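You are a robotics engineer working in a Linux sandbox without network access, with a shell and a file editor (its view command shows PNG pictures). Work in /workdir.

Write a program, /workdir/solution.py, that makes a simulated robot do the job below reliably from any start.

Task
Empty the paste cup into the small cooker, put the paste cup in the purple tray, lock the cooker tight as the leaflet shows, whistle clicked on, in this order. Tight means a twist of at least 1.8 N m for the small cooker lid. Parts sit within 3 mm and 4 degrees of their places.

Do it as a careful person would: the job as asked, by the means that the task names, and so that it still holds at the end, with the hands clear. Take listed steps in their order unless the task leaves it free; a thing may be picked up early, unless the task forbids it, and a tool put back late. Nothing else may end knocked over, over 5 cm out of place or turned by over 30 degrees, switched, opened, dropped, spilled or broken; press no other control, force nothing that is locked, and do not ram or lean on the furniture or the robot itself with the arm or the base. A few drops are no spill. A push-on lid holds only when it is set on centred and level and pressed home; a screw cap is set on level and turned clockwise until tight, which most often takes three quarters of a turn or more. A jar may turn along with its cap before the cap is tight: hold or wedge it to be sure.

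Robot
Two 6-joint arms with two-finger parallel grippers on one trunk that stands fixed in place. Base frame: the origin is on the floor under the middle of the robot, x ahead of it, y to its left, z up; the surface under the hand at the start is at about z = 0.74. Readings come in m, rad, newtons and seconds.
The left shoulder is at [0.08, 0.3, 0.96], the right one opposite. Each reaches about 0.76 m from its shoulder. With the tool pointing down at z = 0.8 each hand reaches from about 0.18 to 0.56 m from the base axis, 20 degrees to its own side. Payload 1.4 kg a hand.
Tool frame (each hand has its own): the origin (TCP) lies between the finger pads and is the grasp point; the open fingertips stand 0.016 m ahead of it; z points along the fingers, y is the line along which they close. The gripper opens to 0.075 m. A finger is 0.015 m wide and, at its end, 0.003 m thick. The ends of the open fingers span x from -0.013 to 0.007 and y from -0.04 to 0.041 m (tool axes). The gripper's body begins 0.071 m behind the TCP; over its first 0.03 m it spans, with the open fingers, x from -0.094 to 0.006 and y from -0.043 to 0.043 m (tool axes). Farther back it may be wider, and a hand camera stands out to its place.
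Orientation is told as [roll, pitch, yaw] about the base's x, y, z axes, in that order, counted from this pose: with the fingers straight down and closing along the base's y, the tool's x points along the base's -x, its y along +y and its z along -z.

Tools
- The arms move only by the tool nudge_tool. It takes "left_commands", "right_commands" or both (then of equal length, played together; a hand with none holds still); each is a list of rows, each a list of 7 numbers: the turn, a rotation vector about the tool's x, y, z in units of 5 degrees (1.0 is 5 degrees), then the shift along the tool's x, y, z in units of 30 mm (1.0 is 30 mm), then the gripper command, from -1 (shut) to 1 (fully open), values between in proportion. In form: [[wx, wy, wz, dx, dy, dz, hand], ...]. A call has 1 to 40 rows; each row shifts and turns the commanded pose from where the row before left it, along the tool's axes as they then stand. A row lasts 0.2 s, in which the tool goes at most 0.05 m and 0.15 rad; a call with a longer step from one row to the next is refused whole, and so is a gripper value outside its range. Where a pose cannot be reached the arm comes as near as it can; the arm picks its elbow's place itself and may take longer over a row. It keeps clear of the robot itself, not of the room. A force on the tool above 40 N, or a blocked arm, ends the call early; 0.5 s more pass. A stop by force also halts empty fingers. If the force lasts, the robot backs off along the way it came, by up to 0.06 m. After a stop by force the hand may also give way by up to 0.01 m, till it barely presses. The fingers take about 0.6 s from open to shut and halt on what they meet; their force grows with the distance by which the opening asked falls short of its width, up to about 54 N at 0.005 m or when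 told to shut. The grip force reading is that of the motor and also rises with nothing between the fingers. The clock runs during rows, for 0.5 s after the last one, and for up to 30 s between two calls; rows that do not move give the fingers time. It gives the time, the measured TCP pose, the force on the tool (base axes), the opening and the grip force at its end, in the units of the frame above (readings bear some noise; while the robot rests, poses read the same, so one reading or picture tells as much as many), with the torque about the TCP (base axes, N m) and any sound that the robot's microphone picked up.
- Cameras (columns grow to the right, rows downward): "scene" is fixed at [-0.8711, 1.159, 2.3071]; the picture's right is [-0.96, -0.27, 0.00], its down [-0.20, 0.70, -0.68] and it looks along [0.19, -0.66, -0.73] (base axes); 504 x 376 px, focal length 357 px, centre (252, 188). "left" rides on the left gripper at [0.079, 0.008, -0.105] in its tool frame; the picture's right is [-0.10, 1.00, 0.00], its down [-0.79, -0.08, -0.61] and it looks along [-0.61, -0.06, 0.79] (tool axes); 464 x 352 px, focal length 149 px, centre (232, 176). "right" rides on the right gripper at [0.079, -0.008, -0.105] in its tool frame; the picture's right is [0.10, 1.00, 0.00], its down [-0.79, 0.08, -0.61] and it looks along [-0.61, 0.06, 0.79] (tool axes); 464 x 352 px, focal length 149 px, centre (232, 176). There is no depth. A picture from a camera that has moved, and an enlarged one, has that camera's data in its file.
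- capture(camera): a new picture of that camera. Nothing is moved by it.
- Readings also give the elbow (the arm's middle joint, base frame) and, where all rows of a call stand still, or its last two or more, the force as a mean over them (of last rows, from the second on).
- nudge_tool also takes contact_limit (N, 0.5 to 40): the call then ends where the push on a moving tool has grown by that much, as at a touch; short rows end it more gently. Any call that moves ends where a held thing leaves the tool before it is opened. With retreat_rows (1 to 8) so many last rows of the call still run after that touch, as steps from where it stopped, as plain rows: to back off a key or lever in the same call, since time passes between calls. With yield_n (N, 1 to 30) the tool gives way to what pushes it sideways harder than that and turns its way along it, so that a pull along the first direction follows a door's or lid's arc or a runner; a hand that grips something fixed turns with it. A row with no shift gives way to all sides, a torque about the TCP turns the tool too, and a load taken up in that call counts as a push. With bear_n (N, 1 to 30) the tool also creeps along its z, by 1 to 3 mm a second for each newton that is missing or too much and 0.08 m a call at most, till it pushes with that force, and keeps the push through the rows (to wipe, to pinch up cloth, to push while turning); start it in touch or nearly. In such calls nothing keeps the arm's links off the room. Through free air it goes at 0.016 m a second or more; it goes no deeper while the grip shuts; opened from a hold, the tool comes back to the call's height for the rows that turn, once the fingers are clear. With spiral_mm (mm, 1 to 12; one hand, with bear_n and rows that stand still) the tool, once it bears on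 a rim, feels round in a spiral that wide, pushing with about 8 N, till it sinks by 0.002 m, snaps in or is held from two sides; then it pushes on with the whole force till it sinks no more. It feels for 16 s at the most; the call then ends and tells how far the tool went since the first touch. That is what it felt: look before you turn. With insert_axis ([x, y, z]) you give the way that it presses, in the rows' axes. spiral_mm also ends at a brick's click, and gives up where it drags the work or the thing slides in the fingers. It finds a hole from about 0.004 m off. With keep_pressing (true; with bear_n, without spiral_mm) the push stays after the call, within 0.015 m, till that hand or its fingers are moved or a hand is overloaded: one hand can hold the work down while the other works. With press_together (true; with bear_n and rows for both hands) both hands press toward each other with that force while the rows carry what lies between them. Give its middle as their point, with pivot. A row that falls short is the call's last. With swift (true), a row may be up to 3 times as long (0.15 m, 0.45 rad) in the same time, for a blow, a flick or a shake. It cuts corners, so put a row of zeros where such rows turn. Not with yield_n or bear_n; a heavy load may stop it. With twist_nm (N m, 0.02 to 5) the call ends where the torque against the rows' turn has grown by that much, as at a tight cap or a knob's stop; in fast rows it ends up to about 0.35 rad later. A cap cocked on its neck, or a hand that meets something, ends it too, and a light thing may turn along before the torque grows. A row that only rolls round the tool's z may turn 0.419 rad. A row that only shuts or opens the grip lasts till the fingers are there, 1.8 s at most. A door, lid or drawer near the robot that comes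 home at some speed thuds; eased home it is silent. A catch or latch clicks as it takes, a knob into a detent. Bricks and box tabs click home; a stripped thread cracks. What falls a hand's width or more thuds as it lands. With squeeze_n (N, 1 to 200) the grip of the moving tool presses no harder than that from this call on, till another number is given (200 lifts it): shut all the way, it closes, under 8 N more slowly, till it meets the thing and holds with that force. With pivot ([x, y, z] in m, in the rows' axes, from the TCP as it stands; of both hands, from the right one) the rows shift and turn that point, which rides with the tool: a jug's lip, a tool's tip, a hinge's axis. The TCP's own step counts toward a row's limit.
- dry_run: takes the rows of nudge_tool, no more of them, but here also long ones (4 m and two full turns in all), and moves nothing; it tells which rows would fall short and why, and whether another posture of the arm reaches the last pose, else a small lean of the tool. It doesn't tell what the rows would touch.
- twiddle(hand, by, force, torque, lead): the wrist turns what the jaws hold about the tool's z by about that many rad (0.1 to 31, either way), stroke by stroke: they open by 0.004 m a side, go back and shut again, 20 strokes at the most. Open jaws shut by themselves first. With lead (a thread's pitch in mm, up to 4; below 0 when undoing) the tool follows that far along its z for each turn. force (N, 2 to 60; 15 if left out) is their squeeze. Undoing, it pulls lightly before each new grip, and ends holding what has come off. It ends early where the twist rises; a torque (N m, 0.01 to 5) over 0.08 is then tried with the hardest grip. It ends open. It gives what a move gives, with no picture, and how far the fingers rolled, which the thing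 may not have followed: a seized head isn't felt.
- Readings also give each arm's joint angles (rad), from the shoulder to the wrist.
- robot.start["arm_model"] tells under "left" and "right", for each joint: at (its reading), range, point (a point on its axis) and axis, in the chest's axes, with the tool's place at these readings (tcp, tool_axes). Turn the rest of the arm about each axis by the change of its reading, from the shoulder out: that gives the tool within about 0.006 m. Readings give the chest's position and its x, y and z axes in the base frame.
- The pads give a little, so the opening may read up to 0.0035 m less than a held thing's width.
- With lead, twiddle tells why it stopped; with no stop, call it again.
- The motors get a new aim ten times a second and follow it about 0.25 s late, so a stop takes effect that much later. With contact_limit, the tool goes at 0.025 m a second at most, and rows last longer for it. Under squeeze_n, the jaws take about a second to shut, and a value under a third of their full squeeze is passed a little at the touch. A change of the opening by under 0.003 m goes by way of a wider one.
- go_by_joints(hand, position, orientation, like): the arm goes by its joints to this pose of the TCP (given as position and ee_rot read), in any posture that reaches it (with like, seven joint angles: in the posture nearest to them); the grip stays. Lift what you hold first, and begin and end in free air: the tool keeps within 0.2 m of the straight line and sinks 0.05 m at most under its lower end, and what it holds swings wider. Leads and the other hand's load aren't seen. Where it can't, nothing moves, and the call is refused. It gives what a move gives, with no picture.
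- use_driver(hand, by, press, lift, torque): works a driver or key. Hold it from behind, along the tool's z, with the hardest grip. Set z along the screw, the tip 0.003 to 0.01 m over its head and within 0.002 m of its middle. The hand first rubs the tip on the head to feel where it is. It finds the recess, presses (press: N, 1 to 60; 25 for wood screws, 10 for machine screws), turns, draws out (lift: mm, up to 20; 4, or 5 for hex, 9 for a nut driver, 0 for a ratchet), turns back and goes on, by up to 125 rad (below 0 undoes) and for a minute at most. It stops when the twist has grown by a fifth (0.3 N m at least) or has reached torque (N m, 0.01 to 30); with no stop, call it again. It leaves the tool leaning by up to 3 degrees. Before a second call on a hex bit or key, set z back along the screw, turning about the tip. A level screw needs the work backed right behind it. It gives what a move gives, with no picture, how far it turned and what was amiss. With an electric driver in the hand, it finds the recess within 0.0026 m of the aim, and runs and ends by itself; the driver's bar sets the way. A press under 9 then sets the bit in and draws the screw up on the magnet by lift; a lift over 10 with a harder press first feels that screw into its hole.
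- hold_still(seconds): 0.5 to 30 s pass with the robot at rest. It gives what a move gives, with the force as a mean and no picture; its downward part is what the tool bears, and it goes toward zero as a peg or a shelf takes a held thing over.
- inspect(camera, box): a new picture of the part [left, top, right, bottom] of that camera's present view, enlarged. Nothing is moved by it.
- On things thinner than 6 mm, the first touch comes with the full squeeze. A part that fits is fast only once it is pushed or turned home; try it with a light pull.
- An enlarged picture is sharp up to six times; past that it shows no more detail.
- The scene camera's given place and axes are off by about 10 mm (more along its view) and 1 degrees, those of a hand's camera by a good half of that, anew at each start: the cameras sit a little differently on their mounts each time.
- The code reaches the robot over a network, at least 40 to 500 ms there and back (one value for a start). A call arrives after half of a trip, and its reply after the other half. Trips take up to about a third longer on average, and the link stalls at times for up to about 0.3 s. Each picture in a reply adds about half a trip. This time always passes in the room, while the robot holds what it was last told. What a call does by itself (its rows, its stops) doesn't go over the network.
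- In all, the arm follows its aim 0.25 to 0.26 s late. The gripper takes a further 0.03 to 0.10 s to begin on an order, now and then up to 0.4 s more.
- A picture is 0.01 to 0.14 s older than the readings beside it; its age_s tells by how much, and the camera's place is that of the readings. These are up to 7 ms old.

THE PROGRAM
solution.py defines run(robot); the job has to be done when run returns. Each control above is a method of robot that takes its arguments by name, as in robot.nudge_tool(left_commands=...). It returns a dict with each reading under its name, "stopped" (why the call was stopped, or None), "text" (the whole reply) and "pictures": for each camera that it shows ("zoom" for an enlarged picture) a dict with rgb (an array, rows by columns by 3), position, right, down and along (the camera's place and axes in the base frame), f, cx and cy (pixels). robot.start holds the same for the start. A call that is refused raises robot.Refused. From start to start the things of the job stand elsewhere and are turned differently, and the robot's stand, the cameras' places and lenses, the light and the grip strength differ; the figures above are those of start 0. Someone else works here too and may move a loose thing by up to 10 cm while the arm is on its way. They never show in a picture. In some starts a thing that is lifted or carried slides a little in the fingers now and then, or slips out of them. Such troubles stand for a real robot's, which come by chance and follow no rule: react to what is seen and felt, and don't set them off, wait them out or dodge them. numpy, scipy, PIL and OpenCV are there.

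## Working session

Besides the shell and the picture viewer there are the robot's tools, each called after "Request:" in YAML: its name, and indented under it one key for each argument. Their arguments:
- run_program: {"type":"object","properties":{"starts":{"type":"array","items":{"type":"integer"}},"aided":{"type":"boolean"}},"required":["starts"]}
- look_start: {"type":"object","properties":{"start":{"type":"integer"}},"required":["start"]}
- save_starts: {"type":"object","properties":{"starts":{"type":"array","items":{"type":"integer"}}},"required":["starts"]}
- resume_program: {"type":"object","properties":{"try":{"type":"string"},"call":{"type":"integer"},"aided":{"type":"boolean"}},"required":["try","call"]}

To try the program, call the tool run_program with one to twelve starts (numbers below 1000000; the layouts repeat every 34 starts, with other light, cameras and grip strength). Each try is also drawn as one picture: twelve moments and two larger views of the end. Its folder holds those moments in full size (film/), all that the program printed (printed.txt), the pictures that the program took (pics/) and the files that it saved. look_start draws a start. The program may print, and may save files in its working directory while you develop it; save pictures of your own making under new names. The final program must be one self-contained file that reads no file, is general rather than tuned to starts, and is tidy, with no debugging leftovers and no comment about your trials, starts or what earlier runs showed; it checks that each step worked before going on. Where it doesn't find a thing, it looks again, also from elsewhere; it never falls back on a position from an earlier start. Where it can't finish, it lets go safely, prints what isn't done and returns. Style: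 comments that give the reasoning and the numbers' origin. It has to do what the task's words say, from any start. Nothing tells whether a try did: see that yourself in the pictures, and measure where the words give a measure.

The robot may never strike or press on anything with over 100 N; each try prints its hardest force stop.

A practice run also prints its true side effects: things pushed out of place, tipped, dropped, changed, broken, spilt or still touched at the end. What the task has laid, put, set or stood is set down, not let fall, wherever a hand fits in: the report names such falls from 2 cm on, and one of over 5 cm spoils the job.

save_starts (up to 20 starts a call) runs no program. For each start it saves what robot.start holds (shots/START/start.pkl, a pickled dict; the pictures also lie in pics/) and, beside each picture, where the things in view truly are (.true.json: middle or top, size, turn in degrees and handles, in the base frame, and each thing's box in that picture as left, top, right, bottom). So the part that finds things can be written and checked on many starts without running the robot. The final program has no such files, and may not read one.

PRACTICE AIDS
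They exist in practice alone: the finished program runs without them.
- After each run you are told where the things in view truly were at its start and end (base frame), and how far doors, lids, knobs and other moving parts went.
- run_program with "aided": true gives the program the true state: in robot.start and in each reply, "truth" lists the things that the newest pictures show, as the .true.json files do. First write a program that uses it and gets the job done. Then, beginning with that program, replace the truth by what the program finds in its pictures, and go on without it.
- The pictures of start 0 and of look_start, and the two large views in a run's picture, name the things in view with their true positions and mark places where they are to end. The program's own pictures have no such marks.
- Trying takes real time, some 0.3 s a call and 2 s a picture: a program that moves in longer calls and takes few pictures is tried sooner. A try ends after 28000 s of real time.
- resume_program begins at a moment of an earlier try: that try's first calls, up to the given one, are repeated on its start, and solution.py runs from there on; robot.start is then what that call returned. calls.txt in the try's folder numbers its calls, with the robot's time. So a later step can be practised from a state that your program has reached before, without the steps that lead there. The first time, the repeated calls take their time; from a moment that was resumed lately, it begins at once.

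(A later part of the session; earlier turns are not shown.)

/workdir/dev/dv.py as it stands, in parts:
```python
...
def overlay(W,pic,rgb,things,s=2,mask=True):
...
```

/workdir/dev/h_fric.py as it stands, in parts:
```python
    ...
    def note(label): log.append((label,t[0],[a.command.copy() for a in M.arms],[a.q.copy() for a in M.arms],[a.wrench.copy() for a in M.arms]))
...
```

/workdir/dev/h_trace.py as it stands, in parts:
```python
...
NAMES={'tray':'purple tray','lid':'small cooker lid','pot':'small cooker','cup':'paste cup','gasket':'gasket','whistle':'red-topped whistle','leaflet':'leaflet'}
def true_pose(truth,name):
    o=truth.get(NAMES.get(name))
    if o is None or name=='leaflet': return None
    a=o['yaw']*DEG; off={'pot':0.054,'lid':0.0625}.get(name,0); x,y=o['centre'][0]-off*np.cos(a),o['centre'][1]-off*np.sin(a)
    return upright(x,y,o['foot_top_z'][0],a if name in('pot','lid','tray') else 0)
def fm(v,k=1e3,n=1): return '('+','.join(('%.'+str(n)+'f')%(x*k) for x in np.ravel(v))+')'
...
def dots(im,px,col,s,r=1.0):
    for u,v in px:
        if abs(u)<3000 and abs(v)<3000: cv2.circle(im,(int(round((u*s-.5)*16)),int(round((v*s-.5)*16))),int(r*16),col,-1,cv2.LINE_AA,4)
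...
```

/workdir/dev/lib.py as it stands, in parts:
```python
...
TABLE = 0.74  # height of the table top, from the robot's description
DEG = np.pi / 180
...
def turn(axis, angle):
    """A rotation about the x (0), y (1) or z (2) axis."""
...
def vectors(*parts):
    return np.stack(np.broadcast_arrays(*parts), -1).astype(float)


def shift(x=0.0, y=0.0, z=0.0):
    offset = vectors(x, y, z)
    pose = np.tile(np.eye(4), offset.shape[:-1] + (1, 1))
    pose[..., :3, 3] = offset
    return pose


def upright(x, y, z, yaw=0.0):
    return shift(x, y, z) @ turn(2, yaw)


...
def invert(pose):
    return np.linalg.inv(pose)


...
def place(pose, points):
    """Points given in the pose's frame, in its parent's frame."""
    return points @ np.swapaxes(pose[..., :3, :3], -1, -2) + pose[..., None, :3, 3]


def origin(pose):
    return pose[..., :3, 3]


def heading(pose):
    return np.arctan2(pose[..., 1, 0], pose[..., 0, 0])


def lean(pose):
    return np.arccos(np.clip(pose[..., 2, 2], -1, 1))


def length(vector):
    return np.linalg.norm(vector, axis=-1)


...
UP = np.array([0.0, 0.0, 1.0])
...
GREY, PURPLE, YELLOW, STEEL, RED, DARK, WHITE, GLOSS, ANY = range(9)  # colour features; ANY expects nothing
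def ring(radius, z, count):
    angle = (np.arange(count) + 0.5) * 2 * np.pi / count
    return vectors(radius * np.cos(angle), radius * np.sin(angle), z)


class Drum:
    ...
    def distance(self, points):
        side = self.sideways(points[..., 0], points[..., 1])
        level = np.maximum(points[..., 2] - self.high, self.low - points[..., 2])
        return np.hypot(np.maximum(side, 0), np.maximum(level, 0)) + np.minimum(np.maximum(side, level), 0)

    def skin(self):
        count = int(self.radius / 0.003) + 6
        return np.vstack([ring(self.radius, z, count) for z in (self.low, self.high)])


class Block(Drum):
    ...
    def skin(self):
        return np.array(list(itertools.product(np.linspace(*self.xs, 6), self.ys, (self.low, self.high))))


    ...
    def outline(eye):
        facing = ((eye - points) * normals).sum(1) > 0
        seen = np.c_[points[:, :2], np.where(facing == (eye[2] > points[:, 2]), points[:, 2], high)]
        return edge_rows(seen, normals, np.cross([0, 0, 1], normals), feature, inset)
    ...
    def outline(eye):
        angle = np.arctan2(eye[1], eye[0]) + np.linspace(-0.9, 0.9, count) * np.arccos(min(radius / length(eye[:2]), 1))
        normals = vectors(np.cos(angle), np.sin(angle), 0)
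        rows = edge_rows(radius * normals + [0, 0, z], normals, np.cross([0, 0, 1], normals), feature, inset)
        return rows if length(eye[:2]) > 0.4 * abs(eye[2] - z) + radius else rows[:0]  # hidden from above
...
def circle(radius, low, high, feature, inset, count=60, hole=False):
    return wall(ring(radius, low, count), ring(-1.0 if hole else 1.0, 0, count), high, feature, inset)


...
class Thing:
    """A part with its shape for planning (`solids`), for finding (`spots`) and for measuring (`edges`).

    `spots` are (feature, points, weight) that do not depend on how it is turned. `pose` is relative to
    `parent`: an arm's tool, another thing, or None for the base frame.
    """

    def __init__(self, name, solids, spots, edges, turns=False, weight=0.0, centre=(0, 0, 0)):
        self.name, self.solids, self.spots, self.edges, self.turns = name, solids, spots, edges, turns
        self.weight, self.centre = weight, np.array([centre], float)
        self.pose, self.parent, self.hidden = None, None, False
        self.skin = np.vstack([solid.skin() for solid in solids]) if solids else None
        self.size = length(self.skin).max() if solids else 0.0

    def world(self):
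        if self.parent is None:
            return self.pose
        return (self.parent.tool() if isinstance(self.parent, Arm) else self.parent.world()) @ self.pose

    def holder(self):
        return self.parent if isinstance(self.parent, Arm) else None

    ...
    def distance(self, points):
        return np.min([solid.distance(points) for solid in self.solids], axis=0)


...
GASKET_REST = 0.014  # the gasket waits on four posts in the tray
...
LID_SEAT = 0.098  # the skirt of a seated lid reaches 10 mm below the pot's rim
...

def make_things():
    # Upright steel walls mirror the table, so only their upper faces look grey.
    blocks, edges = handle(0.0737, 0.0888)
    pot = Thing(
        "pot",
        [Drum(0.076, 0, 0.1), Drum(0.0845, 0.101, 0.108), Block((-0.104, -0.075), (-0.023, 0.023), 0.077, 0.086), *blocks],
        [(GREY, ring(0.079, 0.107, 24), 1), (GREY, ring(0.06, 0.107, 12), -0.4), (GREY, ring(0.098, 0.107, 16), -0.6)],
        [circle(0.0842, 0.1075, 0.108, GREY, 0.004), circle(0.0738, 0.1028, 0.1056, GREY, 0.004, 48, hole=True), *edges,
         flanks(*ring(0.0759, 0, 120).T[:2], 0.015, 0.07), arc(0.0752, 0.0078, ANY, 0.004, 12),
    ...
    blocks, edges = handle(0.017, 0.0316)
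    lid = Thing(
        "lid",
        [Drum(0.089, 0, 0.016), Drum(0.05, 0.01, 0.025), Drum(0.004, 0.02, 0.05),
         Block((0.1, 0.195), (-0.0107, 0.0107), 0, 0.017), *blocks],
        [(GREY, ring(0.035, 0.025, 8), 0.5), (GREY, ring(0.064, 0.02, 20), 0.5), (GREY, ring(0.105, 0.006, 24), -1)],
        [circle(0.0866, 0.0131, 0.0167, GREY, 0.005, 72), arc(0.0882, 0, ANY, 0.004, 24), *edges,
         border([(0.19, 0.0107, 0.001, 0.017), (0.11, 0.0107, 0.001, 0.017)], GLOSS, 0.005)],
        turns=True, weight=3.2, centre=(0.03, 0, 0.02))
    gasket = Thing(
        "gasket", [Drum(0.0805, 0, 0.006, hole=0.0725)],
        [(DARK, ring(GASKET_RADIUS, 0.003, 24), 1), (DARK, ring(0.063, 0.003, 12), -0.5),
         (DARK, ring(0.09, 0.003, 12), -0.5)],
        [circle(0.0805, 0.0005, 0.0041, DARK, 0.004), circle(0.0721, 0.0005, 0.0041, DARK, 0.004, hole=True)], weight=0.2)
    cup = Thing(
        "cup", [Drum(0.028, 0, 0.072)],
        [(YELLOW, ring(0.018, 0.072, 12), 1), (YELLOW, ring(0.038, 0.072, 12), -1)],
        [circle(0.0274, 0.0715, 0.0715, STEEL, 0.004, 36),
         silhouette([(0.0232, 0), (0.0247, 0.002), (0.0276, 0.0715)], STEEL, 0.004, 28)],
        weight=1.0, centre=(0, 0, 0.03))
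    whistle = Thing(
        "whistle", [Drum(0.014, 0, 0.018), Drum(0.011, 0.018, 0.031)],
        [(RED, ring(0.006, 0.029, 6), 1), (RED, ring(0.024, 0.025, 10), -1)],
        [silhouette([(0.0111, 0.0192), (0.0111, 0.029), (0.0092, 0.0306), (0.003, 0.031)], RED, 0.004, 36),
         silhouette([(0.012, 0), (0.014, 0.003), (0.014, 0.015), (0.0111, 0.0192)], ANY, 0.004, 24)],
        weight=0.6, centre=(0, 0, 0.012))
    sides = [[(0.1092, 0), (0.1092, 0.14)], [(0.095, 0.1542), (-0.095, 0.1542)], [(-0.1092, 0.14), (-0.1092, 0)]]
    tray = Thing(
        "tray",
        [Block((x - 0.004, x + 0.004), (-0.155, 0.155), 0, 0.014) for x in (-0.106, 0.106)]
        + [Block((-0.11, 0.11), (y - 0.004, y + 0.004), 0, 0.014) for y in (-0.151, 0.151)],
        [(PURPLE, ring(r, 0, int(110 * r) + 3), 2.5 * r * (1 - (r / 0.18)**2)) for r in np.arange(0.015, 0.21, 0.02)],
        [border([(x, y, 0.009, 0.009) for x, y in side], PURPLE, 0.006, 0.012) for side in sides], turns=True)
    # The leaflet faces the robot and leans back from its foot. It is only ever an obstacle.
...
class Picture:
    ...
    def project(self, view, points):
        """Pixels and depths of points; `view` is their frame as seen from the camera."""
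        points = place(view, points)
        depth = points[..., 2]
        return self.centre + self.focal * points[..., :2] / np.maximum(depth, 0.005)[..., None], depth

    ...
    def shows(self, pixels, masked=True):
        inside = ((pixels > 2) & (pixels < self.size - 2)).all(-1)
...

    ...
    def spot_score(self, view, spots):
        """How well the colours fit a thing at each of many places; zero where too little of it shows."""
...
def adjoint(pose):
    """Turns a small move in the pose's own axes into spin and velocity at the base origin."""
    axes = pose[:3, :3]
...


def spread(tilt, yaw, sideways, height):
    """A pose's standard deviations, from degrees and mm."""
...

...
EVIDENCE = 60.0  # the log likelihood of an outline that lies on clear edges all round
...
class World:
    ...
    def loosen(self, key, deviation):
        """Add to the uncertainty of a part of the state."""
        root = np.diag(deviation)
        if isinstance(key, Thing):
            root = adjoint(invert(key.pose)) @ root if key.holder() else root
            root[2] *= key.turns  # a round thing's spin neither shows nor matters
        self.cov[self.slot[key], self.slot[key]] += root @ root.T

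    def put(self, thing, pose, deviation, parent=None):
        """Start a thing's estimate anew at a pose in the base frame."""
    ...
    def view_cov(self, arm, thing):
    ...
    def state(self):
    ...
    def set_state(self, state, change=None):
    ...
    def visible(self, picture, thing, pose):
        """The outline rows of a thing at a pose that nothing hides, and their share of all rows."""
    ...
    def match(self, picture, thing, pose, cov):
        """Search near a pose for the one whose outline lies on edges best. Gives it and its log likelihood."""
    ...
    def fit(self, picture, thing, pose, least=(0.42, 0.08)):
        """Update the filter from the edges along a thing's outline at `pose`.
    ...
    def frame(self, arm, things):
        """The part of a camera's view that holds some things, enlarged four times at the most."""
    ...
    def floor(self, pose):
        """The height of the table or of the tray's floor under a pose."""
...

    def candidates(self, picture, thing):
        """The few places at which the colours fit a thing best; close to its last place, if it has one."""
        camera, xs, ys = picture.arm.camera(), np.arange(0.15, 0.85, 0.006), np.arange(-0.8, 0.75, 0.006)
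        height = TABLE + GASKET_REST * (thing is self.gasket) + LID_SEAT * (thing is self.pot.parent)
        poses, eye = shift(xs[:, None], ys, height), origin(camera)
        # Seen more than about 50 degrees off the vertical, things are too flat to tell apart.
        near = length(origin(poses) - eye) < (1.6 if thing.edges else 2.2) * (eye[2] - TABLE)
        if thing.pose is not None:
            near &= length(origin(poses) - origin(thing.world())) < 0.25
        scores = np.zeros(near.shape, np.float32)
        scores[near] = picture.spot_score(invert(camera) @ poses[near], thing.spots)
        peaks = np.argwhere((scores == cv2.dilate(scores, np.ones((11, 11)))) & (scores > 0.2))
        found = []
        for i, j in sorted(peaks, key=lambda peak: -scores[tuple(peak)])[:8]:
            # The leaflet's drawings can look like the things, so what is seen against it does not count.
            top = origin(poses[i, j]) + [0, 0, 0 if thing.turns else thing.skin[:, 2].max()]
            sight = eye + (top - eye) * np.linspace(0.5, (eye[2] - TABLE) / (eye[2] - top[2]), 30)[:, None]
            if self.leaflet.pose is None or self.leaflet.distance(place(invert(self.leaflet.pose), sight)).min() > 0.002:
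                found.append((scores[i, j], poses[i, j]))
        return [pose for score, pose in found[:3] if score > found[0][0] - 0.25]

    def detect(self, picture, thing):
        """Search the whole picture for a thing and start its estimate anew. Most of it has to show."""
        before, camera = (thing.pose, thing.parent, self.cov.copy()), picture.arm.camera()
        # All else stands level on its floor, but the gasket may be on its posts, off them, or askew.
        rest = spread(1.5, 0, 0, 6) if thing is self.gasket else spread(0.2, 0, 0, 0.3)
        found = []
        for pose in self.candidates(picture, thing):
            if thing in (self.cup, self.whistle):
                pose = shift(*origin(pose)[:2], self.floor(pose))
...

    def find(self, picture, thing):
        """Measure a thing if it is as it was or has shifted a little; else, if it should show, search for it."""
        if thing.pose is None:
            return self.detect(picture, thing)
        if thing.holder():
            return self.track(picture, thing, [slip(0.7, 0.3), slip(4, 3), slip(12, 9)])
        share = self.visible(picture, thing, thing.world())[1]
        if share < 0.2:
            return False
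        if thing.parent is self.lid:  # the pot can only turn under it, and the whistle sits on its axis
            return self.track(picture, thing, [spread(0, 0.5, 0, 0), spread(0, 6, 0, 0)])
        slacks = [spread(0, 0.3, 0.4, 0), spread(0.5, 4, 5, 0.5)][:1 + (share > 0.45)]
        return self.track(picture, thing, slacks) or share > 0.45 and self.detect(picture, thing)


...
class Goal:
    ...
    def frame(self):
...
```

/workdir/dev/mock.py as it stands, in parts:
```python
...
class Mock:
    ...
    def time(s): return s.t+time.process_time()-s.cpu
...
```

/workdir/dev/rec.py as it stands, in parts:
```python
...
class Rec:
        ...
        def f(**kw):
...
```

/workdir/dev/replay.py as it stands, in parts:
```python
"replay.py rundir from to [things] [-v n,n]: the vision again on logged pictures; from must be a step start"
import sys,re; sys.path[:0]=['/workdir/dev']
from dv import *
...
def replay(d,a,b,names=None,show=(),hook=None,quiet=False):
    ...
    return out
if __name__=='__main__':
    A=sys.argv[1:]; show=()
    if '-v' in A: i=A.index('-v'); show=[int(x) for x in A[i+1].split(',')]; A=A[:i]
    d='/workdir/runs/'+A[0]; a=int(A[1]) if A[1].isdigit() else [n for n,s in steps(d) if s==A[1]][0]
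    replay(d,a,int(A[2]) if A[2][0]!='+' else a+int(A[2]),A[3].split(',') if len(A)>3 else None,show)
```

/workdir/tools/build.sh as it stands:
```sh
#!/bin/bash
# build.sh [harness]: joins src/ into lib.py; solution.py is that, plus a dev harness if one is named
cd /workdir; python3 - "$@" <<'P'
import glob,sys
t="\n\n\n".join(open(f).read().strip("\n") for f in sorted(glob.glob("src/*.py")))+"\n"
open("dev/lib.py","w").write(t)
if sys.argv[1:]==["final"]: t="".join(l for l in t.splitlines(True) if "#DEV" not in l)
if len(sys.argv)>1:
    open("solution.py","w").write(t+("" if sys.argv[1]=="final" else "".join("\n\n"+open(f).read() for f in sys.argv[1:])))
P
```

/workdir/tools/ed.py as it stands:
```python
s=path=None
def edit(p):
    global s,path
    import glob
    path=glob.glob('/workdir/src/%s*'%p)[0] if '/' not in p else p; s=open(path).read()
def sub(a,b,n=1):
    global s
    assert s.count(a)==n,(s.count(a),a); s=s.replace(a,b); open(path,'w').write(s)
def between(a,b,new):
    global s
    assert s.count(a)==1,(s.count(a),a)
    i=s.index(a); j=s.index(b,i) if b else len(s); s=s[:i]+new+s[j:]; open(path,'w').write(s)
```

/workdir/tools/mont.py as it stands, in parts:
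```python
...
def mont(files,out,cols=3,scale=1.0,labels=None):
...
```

View /workdir/tmp/m.png

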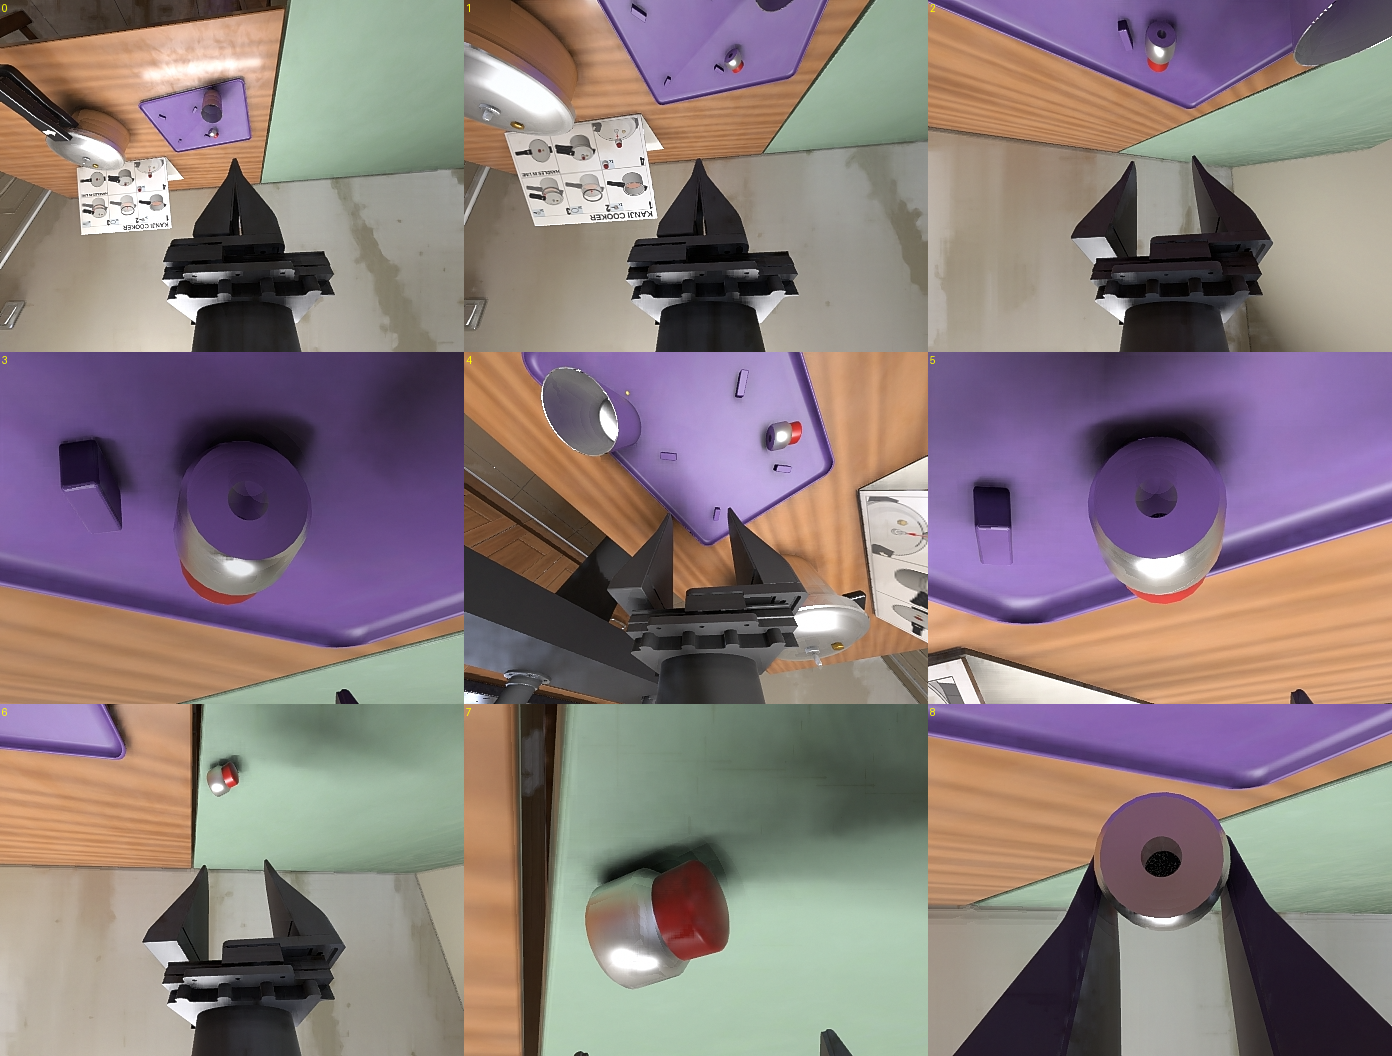

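```bash
cd /workdir; PYTHONPATH=tools python3 - <<'P'
from ed import *
edit('10')
sub('''def lean(pose):''','''def attitude(pose):
    """A pose without its shift."""
    return shift(*-origin(pose)) @ pose


def lean(pose):''')
edit('30')
sub('''    `parent`: an arm's tool, another thing, or None for the base frame.
    """

    def __init__(self, name, solids, spots, edges, turns=False, weight=0.0, centre=(0, 0, 0)):
        self.name, self.solids, self.spots, self.edges, self.turns = name, solids, spots, edges, turns
        self.weight, self.centre = weight, np.array([centre], float)
        self.pose, self.parent, self.hidden = None, None, False
''','''    `parent`: an arm's tool, another thing, or None for the base frame. A thing that can fall over has a
    pose for `lying` along x, about the point of the floor under its spots.
    """

    def __init__(self, name, solids, spots, edges, turns=False, weight=0.0, centre=(0, 0, 0), lying=None):
        self.name, self.solids, self.spots, self.edges, self.turns = name, solids, spots, edges, turns
        self.weight, self.centre, self.lying = weight, np.array([centre], float), lying
        self.pose, self.parent, self.hidden, self.handled = None, None, False, False
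''')
sub('''        weight=1.0, centre=(0, 0, 0.03))''','''        weight=1.0, centre=(0, 0, 0.03), lying=shift(-0.036, 0, 0.0247) @ turn(1, 87.6 * DEG))''')
sub('''        weight=0.6, centre=(0, 0, 0.012))''','''        weight=0.6, centre=(0, 0, 0.012), lying=shift(-0.025, 0, 0.014) @ turn(1, 90 * DEG))''')
edit('40')
sub('''        """Add to the uncertainty of a part of the state."""
        root = np.diag(deviation)
        if isinstance(key, Thing):
            root = adjoint(invert(key.pose)) @ root if key.holder() else root
''','''        """Add to the uncertainty of a part of the state; a thing's is given in base axes, or if held in the tool's."""
        root = np.diag(deviation)
        if isinstance(key, Thing):
            root = adjoint(invert(key.pose if key.holder() else attitude(key.world()))) @ root
''')
between('''    def detect(self, picture, thing):''','''    def find(self, picture, thing):''','''    def clearest(self, picture, thing, foot, stance, reach=0.0):
        """The turn of a thing about a point of its floor, and shift within some reach, that shows it best."""
        camera, best = picture.arm.camera(), (-np.inf, None)
        steps = np.arange(-reach, reach + 1e-6, 0.003)
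        feet = (shift(steps[:, None], steps) @ foot).reshape(-1, 4, 4)
        for yaw in np.arange(0, 360, 4 if thing.turns else 15) * DEG:
            poses = feet @ turn(2, yaw) @ stance
            views, rows = invert(camera) @ poses, thing.outline(origin(invert(poses[len(poses) // 2]) @ camera))
            shown = picture.shows(picture.project(views, rows[:, :3])[0])
            scores = (picture.contrast(views, rows, 1.5 if thing.turns else 0.7) * shown).sum(-1)
            best = max(best, (scores.max(), poses[scores.argmax()]), key=lambda each: each[0])
        return best[1]

    def guesses(self, picture, thing):
        """Rough poses of a thing in a picture, each with how far it may be from resting just so."""
        eye = origin(picture.arm.camera())
        # All else stands level on its floor, but the gasket may be on its posts, off them, or askew.
        play = spread(1.5, 0, 0, 6) if thing is self.gasket else spread(0.2, 0, 0, 0.3)
        for pose in self.candidates(picture, thing):
            if thing.lying is not None:
                pose = shift(*origin(pose)[:2], self.floor(pose))
            yield self.clearest(picture, thing, pose, np.eye(4)) if thing.turns else pose, play
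            if thing.lying is not None and thing.handled:
                ray = origin(pose) + thing.skin[:, 2].max() * UP - eye
                spot = eye + ray * (pose[2, 3] + thing.lying[2, 3] - eye[2]) / ray[2]
                foot = shift(*spot[:2], self.floor(shift(*spot)))
                yield self.clearest(picture, thing, foot, thing.lying, thing.size / 4), spread(1, 4, 0, 1)

    def detect(self, picture, thing):
        """Search the whole picture for a thing and start its estimate anew. Most of it has to show."""
        before, found = (thing.pose, thing.parent, self.cov.copy()), []
        for guess, play in list(self.guesses(picture, thing)):
            self.put(thing, guess, np.zeros(6))
            if not thing.edges:
                return True
            axes = adjoint(attitude(guess))
            cov = axes @ self.view_cov(picture.arm, thing) @ axes.T
            cov[3:5], cov[:, 3:5] = 0, 0  # the search has already taken up the camera's sideways error
            cov += np.diag((play + spread(0, 4, 12 if thing is self.tray else 7, 0))**2)
            pose, evidence = self.match(picture, thing, guess, axes.T @ cov @ axes)
            rows, share = self.visible(picture, thing, pose)
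            if share > 0.2:
                contrast = picture.contrast(invert(picture.arm.camera()) @ pose, rows).mean()
                found.append((contrast + evidence / EVIDENCE, contrast, pose, guess, play))
        self.scores = [(round(f[0] - f[1], 2), round(f[1], 2), round(lean(f[3]) / DEG)) for f in found]  #DEV
        _, contrast, pose, guess, play = max(found, key=lambda each: each[0], default=[0] * 5)
        if contrast > (0.8 if thing is self.tray else 0.35):
            # What the match has changed in height and tilt is the camera's error rather than the thing's.
            rest = upright(*origin(pose)[:2], guess[2, 3], heading(pose @ invert(guess))) @ attitude(guess)
            self.put(thing, rest, play + spread(0, 10, 50, 0))
            rows, share = self.visible(picture, thing, pose)
            whole = share > 0.55 and (not thing.turns or (rows[:, 0] > 0.095).sum() > 14)
            # The best of a whole picture fits by chance to some degree, so a new find must fit well.
            if whole and self.fit(picture, thing, pose, (0.62, 0.22)):
                return True
        thing.pose, thing.parent, self.cov = before
        return False

''')
P
tools/build.sh
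cat > dev/t_lying.py <<'P'
"detect with stances on logged pictures: python3 dev/t_lying.py rundir step from to thing"
import sys; sys.path[:0]=['/workdir/dev']
from replay import *
import copy
def test(d,a,lo,hi,name,show=True):
    ims=[]; done=set()
    def hook(W,e,t,ok):
        if not lo<=e['n']<=hi or e['n'] in done or NAMES[name] not in e['fresh']: return
        done.add(e['n']); w={x.name:x for x in W.things}[name]
        if w.holder() and e['truth'][NAMES[name]]['foot_top_z'][0]>.76: return
        st,cov,par=W.state(),W.cov.copy(),w.parent; w.pose=w.parent=None; w.handled=True; W.note=None; t0=time.time()
        ok=W.detect(e['pic'],w); o=e['truth'][NAMES[name]]
        s='%d %s%s %s tilt %s'%(e['n'],e['h'][0],'z' if e['box'] else ' ','+' if ok else '-',o['tilt'])
        if ok:
            c=place(w.world(),np.array([[0,0,w.skin[:,2].max()/2]]))[0]; s+=' l%.0f err%s dir %.0f (%s)'%(lean(w.world())/DEG,np.round((c-o['centre'])*1e3,1),np.arctan2(*w.world()[1::-1,2])/DEG,o['yaw'])
            if e['box']: ims.append(overlay(W,e['pic'],e['cam']['rgb'],[w],1))
        print(s,[tuple(map(float,x)) for x in W.scores],W.note and [tuple(map(float,x)) for x in W.note[0]],'%.1fs'%(time.time()-t0))
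        w.parent=par; W.set_state(st); W.cov=cov; w.handled=False
    replay(d,a,hi,hook=hook,quiet=True)
    if ims and show: mont(ims,'/workdir/tmp/m.png',3,1)
if __name__=='__main__':
    A=sys.argv[1:]; d='/workdir/runs/'+A[0]; test(d,[n for n,s in steps(d) if s==A[1]][0],int(A[2]),int(A[3]),A[4])
P
python3 dev/t_lying.py 030_start5 click_whistle 0 225 whistle
```

```text
120 l  + tilt 0 l0 err[0.9 3.4 0.5] dir -18 (7.0) [(0.71, 0.8500000238418579, 0.0), (0.35, 0.6700000166893005, 90.0), (0.7, 0.8500000238418579, 0.0), (0.22, 0.3499999940395355, 90.0)] [(0.96, 0.8500000238418579)] 0.6s
122 lz - tilt 0 [] None 0.0s
131 r  - tilt 90 [] None 0.1s
133 l  - tilt 90 [] None 0.1s
135 r  - tilt 90 [(0.21, 0.25999999046325684, 0.0), (0.17, 0.2199999988079071, 90.0)] None 0.3s
137 l  - tilt 90 [] None 0.1s
139 r  - tilt 90 [] None 0.1s
141 l  - tilt 90 [] None 0.1s
143 r  - tilt 90 [] None 0.1s
145 l  - tilt 90 [(0.27, 0.28999999165534973, 0.0), (0.28, 0.30000001192092896, 90.0)] None 0.4s
147 r  - tilt 90 [] None 0.1s
149 l  + tilt 90 l90 err[ 2.2 -2.2  1. ] dir 40 (128.0) [(0.35, 0.38999998569488525, 0.0), (0.55, 0.49000000953674316, 90.0)] [(0.91, 0.5199999809265137)] 0.4s
151 l  - tilt 90 [(0.27, 0.4099999964237213, 0.0), (0.3, 0.4099999964237213, 90.0)] [(0.58, 0.4099999964237213)] 0.4s
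153 lz - tilt 90 [] None 0.0s
172 l  - tilt 90 [(0.35, 0.4399999976158142, 0.0), (0.34, 0.5, 90.0)] [(0.58, 0.47999998927116394)] 0.3s
174 l  - tilt 90 [(0.28, 0.4699999988079071, 0.0), (0.27, 0.4399999976158142, 90.0)] [(0.62, 0.46000000834465027)] 0.3s
176 lz - tilt 90 [] None 0.0s
199 r  - tilt 90 [] None 0.1s
201 l  - tilt 90 [] None 0.1s
203 r  - tilt 90 [(0.13, 0.25999999046325684, 0.0), (0.22, 0.17000000178813934, 90.0)] None 0.3s
205 l  - tilt 90 [] None 0.1s
207 r  - tilt 90 [] None 0.1s
209 l  - tilt 90 [(0.3, 0.25, 0.0), (0.46, 0.3199999928474426, 90.0)] None 0.3s
211 r  - tilt 90 [] None 0.1s
213 l  - tilt 90 [] None 0.1s
215 r  - tilt 90 [] None 0.1s
217 l  + tilt 90 l90 err[4.8 1.  1. ] dir 139 (45.0) [(0.23, 0.28999999165534973, 0.0), (0.55, 0.49000000953674316, 90.0)] [(0.85, 0.5)] 0.4s
219 r  - tilt 90 [] None 0.1s
221 l  + tilt 90 l89 err[0.4 0.2 1.1] dir 110 (45.0) [(0.36, 0.4699999988079071, 0.0), (0.39, 0.5299999713897705, 90.0)] [(0.65, 0.49000000953674316)] 0.3s
223 l  + tilt 90 l90 err[2.  1.3 1.1] dir 135 (45.0) [(0.21, 0.4099999964237213, 0.0), (0.52, 0.6000000238418579, 90.0)] [(0.93, 0.5899999737739563)] 0.3s
225 lz + tilt 90 l91 err[2.9 1.5 0.8] dir 134 (45.0) [(0.15, 0.30000001192092896, 0.0), (0.51, 0.5400000214576721, 90.0)] [(1.0, 0.5299999713897705)] 0.4s
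```

```bash
cd /workdir; cat > dev/t_lying2.py <<'P'
import sys; sys.path[:0]=['/workdir/dev']
from replay import *
d='/workdir/runs/030_start5'; ims=[]; done=set()
def hook(W,e,t,ok):
    if e['n'] not in (133,137,141,145,149,151,172,174,201,209,221,223) or e['n'] in done: return
    done.add(e['n']); w=W.whistle; o=e['truth'][NAMES['whistle']]; pic=e['pic']
    st,cov,par=W.state(),W.cov.copy(),w.parent; w.pose=w.parent=None; w.handled=True
    px=pic.project(invert(pic.arm.camera()),np.array([o['centre']]))[0][0].astype(int); r=24; s=7
    x0,y0=np.maximum(px-r,0); im=cv2.resize(e['cam']['rgb'][y0:y0+2*r,x0:x0+2*r],None,fx=s,fy=s,interpolation=cv2.INTER_CUBIC)
    G=[g for g,_ in W.guesses(pic,w) if lean(g)>1]
    for g in G[:1]:
        rows,_=W.visible(pic,w,g); dots(im,pic.project(invert(pic.arm.camera())@g,rows[:,:3])[0]-[x0,y0],(0,255,0),s)
    xs=np.arange(-.04,.04,.002); P=shift(o['centre'][0]+xs[:,None],o['centre'][1]+xs,TABLE)
    print(e['n'],'spot %.2f'%pic.spot_score(invert(pic.arm.camera())@P,w.spots).max(),'red max %.2f'%pic.features[y0:y0+2*r,x0:x0+2*r,RED].max(),'dist %.2f'%length(origin(pic.arm.camera())-o['centre']),'h %.2f'%(origin(pic.arm.camera())[2]-TABLE))
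    ims.append(im); w.parent=par; W.set_state(st); W.cov=cov; w.handled=False
replay(d,[n for n,s in steps(d) if s=='click_whistle'][0],225,hook=hook,quiet=True)
mont(ims,'/workdir/tmp/m.png',4,1)
P
python3 dev/t_lying2.py
```

```text
133 spot 0.03 red max 0.15 dist 0.54 h 0.41
137 spot 0.12 red max 0.30 dist 0.51 h 0.38
141 spot 0.17 red max 0.57 dist 0.45 h 0.34
145 spot 0.21 red max 0.70 dist 0.43 h 0.36
149 spot 0.56 red max 1.00 dist 0.35 h 0.30
151 spot 0.79 red max 1.00 dist 0.19 h 0.15
172 spot 0.67 red max 1.00 dist 0.23 h 0.22
174 spot 0.63 red max 1.00 dist 0.18 h 0.14
201 spot 0.01 red max 0.07 dist 0.59 h 0.41
209 spot 0.26 red max 0.71 dist 0.43 h 0.35
221 spot 0.62 red max 1.00 dist 0.38 h 0.30
223 spot 0.66 red max 1.00 dist 0.21 h 0.17
```

View /workdir/tmp/m.png

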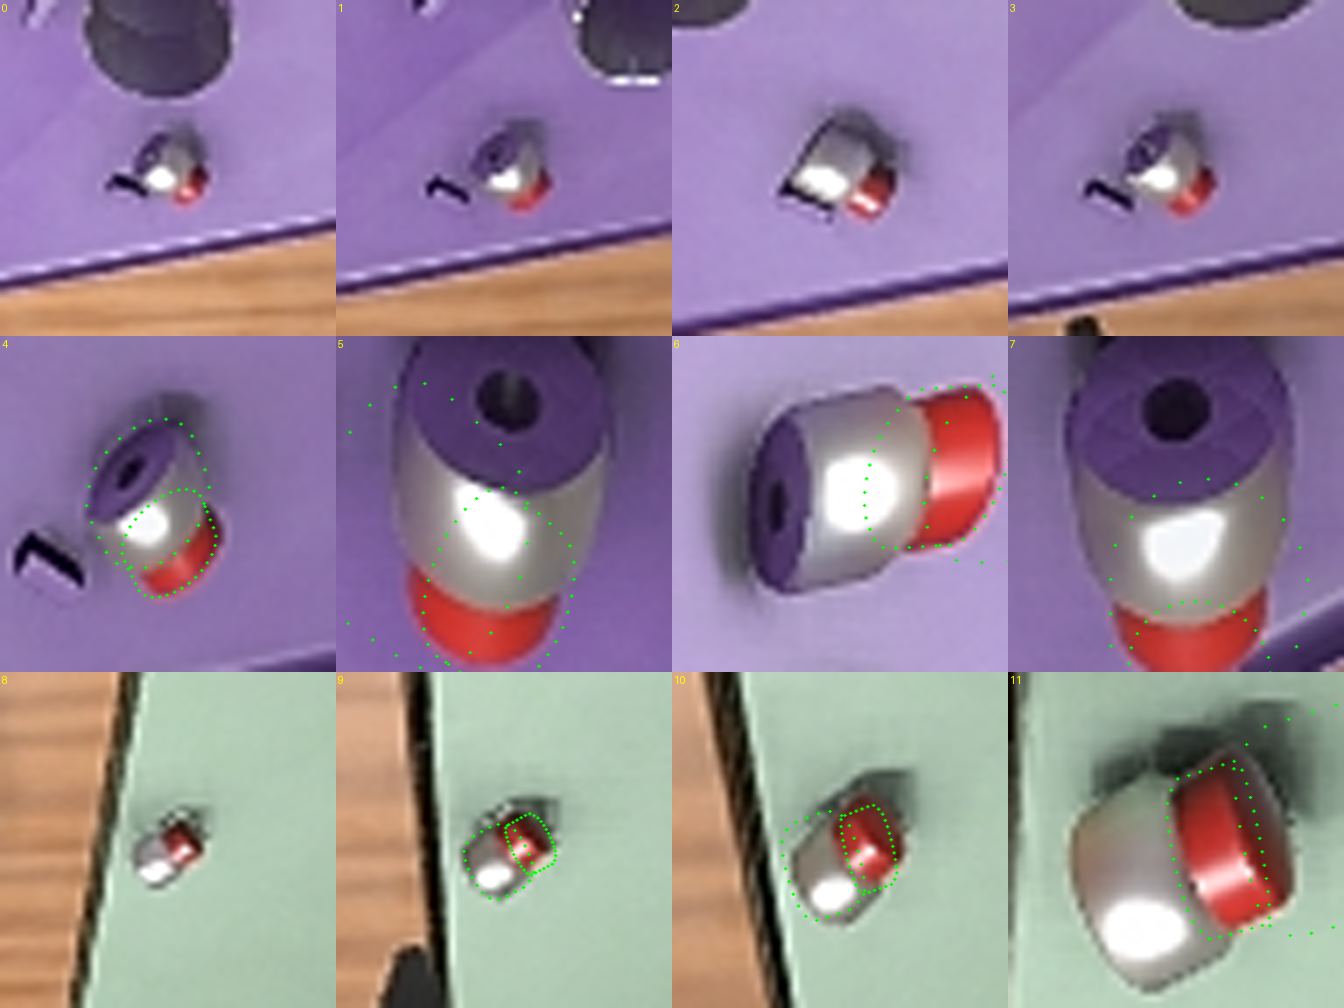

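```bash
cd /workdir; PYTHONPATH=tools python3 - <<'P'
from ed import *
edit('30')
sub('''    `parent`: an arm's tool, another thing, or None for the base frame. A thing that can fall over has a
    pose for `lying` along x, about the point of the floor under its spots.
    """

    def __init__(self, name, solids, spots, edges, turns=False, weight=0.0, centre=(0, 0, 0), lying=None):
        self.name, self.solids, self.spots, self.edges, self.turns = name, solids, spots, edges, turns
        self.weight, self.centre, self.lying = weight, np.array([centre], float), lying
''','''    `parent`: an arm's tool, another thing, or None for the base frame. Once it has been `handled`, it may
    have fallen into one of its odd `stances` on the floor; a tall thing then shows its `side` spots.
    """

    def __init__(self, name, solids, spots, edges, turns=False, weight=0.0, centre=(0, 0, 0), stances=None, side=None):
        self.name, self.solids, self.spots, self.edges, self.turns = name, solids, spots, edges, turns
        self.weight, self.centre, self.stances, self.side = weight, np.array([centre], float), stances, side
''')
sub('''def make_things():''','''def lying(radius, height, tilt):
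    """A round thing on its side, at all headings."""
    return turn(2, np.arange(0, 360, 15) * DEG) @ shift(-height / 2, 0, radius) @ turn(1, tilt * DEG)


def back(radius, heights):
    """Points along the upper side of a thing that is `lying`."""
    across = np.array([-0.55, 0, 0.55])[:, None]
    return vectors(-radius * np.cos(across), radius * np.sin(across), heights).reshape(-1, 3)


def halo(radius, z):
    """A level ring about a point on the axis of a thing that is `lying`."""
    return ring(radius, 0, 12)[:, ::-1] + [0, 0, z]


def leaning(radius):
    """A flat round thing with one edge on the floor and the other up on something, at all headings."""
    way, tilt = np.arange(0, 360, 30)[:, None] * DEG, np.array([7, 14, 22, 31, 41]) * DEG
    return (turn(2, way) @ shift(z=radius * np.sin(tilt)) @ turn(1, tilt) @ turn(2, -way)).reshape(-1, 4, 4)


def make_things():''')
sub('''        weight=1.0, centre=(0, 0, 0.03), lying=shift(-0.036, 0, 0.0247) @ turn(1, 87.6 * DEG))''',
'''        weight=1.0, centre=(0, 0, 0.03), stances=lying(0.0247, 0.072, 87.6),
        side=[(STEEL, back(0.026, [0.006, 0.026, 0.046, 0.066]), 1), (STEEL, halo(0.05, 0.036) * [1, 0.8, 1], -1)])''')
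sub('''        weight=0.6, centre=(0, 0, 0.012), lying=shift(-0.025, 0, 0.014) @ turn(1, 90 * DEG))''',
'''        weight=0.6, centre=(0, 0, 0.012), stances=lying(0.014, 0.031, 90),
        side=[(RED, back(0.011, [0.024, 0.028]), 1), (RED, halo(0.022, 0.025), -1),
              (GREY, back(0.014, [0.005, 0.012]), 0.4), (GREY, halo(0.03, 0.015), -0.4)])''')
sub('''turns=True, weight=3.2, centre=(0.03, 0, 0.02))''','''turns=True, weight=3.2, centre=(0.03, 0, 0.02), stances=leaning(0.089))''')
sub('''circle(0.0721, 0.0005, 0.0041, DARK, 0.004, hole=True)], weight=0.2)''','''circle(0.0721, 0.0005, 0.0041, DARK, 0.004, hole=True)],
        weight=0.2, stances=leaning(0.0805))''')
edit('40')
between('''    def candidates(self, picture, thing):''','''    def detect(self, picture, thing):''','''    def candidates(self, picture, thing, stances, spots):
        """The few places and stances at which the colours fit a thing best; close to its last place, if it has one."""
        camera, xs, ys = picture.arm.camera(), np.arange(0.15, 0.85, 0.006), np.arange(-0.8, 0.75, 0.006)
        feet, eye = shift(xs[:, None], ys, TABLE), origin(camera)
        # Seen more than about 50 degrees off the vertical, things are too flat to tell apart.
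        near = length(origin(feet @ stances[0]) - eye) < (1.6 if thing.edges else 2.2) * (eye[2] - TABLE)
        if thing.pose is not None:
            near &= length(origin(feet - thing.world())[..., :2]) < 0.25
        views, each = invert(camera) @ feet[near], np.zeros((len(stances), *near.shape), np.float32)
        for scores, stance in zip(each, stances):
            scores[near] = picture.spot_score(views @ stance, spots)
        scores, found = each.max(0), []
        peaks = np.argwhere((scores == cv2.dilate(scores, np.ones((11, 11)))) & (scores > 0.2))
        for i, j in sorted(peaks, key=lambda peak: -scores[tuple(peak)])[:8]:
            pose = feet[i, j] @ stances[each[:, i, j].argmax()]
            # The leaflet's drawings can look like the things, so what is seen against it does not count.
            top = origin(pose @ shift(z=0 if thing.turns else thing.skin[:, 2].max()))
            sight = eye + (top - eye) * np.linspace(0.5, (eye[2] - TABLE) / (eye[2] - top[2]), 30)[:, None]
            if self.leaflet.pose is None or self.leaflet.distance(place(invert(self.leaflet.pose), sight)).min() > 0.002:
                found.append((scores[i, j], pose))
        return [pose for score, pose in found[:3] if score > found[0][0] - 0.25]

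    def guesses(self, picture, thing):
        """Rough poses of a thing in a picture, each with how far it may be from resting just so."""
        height = GASKET_REST * (thing is self.gasket) + LID_SEAT * (thing is self.pot.parent)
        # All else stands level on its floor, but the gasket may be on its posts, off them, or askew.
        play = spread(1.5, 0, 0, 6) if thing is self.gasket else spread(0.2, 0, 0, 0.3)
        found = [(pose, play) for pose in self.candidates(picture, thing, shift(z=[height]), thing.spots)]
        for pose in self.candidates(picture, thing, thing.stances, thing.side or thing.spots) if thing.handled else ():
            if thing.side:  # its two ends are easily confused
                ends = pose, pose @ shift(z=thing.skin[:, 2].max()) @ invert(attitude(pose)) @ turn(2, np.pi) @ attitude(pose)
                found += [(end, spread(1, 12, 0, 1)) for end in ends]
            else:
                found.append((pose, spread(3.5, 0, 0, 8)))
        camera = picture.arm.camera()
        for pose, play in found:
            if thing.side:
                pose = shift(z=self.floor(pose) - TABLE) @ pose
            if thing.turns:
                turned = pose @ turn(2, np.arange(0, 360, 4) * DEG)
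                outlines = [thing.outline(origin(eye)) for eye in invert(turned) @ camera]
                pose = turned[np.argmax([
                    picture.contrast(view, rows, 1.5) @ picture.shows(picture.project(view, rows[:, :3])[0])
                    for view, rows in zip(invert(camera) @ turned, outlines)])]
            yield pose, play

''')
P
tools/build.sh; sed -i 's/\[tuple(map(float,x)) for x in W.scores\]/" ".join("%.2f,%.2f,%d"%x for x in W.scores)/; s/W.note and \[tuple(map(float,x)) for x in W.note\[0\]\]/W.note and "| %.2f\/%.2f"%W.note[0][0]/' dev/t_lying.py; python3 dev/t_lying.py 030_start5 click_whistle 0 225 whistle | grep -v "tilt 90  None"; python3 dev/t_lying.py 029_start5 click_whistle 360 380 whistle
```

```text
120 l  + tilt 0 l0 err[0.9 3.4 0.5] dir -18 (7.0) 0.71,0.85,0 0.70,0.85,0 0.40,0.80,90 0.18,0.22,90 | 0.96/0.85 1.3s
122 lz - tilt 0 0.26,0.32,90 0.18,0.16,90 None 0.5s
131 r  - tilt 90 0.21,0.16,90 0.24,0.20,90 0.13,0.15,90 0.13,0.14,90 0.00,0.09,90 0.00,0.06,90 None 4.7s
133 l  - tilt 90 0.33,0.22,90 0.24,0.21,90 0.00,0.11,90 0.18,0.09,90 0.19,0.11,90 None 4.5s
135 r  - tilt 90 0.19,0.25,0 0.20,0.23,90 0.13,0.09,90 0.24,0.10,90 0.35,0.23,90 0.12,0.08,90 0.17,0.13,90 None 4.4s
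137 l  - tilt 90 0.33,0.25,90 0.26,0.19,90 0.00,0.11,90 0.00,0.09,90 None 4.0s
139 r  - tilt 90 0.12,0.09,90 0.16,0.09,90 None 3.8s
141 l  - tilt 90 0.24,0.29,90 0.19,0.19,90 0.00,0.15,90 0.11,0.10,90 0.22,0.13,90 None 3.7s
143 r  - tilt 90 0.10,0.07,90 0.17,0.12,90 0.18,0.09,90 0.12,0.09,90 None 4.3s
145 l  - tilt 90 0.31,0.30,0 0.42,0.32,90 0.25,0.21,90 None 4.3s
147 r  - tilt 90 0.12,0.11,90 0.13,0.12,90 0.08,0.09,90 0.13,0.12,90 None 3.4s
149 l  + tilt 90 l90 err[0.8 1.4 1. ] dir 40 (128.0) 0.34,0.40,0 0.55,0.48,90 0.21,0.19,90 | 0.91/0.51 3.3s
151 l  + tilt 90 l90 err[0.7 2.7 0.8] dir 38 (128.0) 0.25,0.39,0 0.59,0.47,90 0.17,0.16,90 | 0.93/0.48 1.3s
153 lz - tilt 90 0.23,0.19,90 0.50,0.20,90 None 0.6s
172 l  + tilt 90 l90 err[3.5 3.4 0.9] dir -22 (68.0) 0.34,0.45,0 0.63,0.52,90 0.18,0.12,90 | 0.92/0.55 2.3s
174 l  + tilt 90 l90 err[1.5 2.7 1. ] dir -21 (68.0) 0.28,0.47,0 0.60,0.50,90 0.21,0.19,90 | 0.95/0.52 1.1s
176 lz - tilt 90 0.22,0.21,90 0.23,0.15,90 None 0.5s
199 r  - tilt 90 0.19,0.17,90 0.15,0.16,90 0.20,0.16,90 0.24,0.19,90 0.17,0.17,90 0.15,0.15,90 None 4.8s
201 l  - tilt 90 0.00,0.24,90 0.21,0.10,90 0.23,0.10,90 0.15,0.14,90 0.18,0.15,90 None 4.0s
203 r  - tilt 90 0.14,0.26,0 0.15,0.26,90 0.12,0.12,90 0.26,0.20,90 0.37,0.18,90 0.00,0.09,90 None 4.3s
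205 l  - tilt 90 0.00,0.24,90 0.00,0.25,90 0.30,0.26,90 0.26,0.19,90 None 3.9s
207 r  - tilt 90 0.10,0.10,90 0.11,0.10,90 None 3.7s
209 l  - tilt 90 0.33,0.30,90 0.22,0.16,90 None 3.6s
211 r  - tilt 90 0.12,0.10,90 0.16,0.12,90 0.00,0.04,90 None 4.8s
213 l  - tilt 90 0.31,0.29,90 0.26,0.20,90 0.15,0.09,90 0.16,0.11,90 None 4.2s
215 r  - tilt 90 0.09,0.09,90 0.12,0.12,90 0.09,0.07,90 0.12,0.13,90 0.00,0.07,90 0.00,0.06,90 None 3.6s
217 l  + tilt 90 l90 err[-0.8 -0.7  0.8] dir 139 (45.0) 0.30,0.40,0 0.42,0.49,90 0.25,0.21,90 | 0.80/0.50 3.1s
219 r  - tilt 90 0.12,0.09,90 0.09,0.09,90 0.10,0.09,90 0.14,0.11,90 None 3.4s
221 l  + tilt 90 l90 err[4.7 3.2 1. ] dir 134 (45.0) 0.38,0.48,0 0.63,0.61,90 0.27,0.23,90 | 0.87/0.62 3.0s
223 l  + tilt 90 l91 err[-11.5  -5.8   1.4] dir 112 (45.0) 0.22,0.40,0 0.26,0.44,90 0.17,0.19,90 | 0.62/0.43 1.4s
225 lz - tilt 90 0.18,0.31,0 0.19,0.42,90 0.14,0.20,90 | 0.48/0.42 0.8s
368 r  - tilt 102 0.20,0.19,0 0.25,0.23,90 0.21,0.18,90 0.11,0.15,90 0.16,0.10,90 0.12,0.14,90 0.16,0.14,90 None 4.1s
370 l  - tilt 102 0.19,0.10,90 0.24,0.12,90 0.00,0.14,90 None 3.8s
372 r  - tilt 102 0.32,0.40,0 0.35,0.41,90 0.35,0.49,90 | 0.56/0.48 3.5s
374 r  - tilt 102 0.17,0.48,0 0.28,0.47,90 0.17,0.20,90 | 0.47/0.48 1.3s
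```

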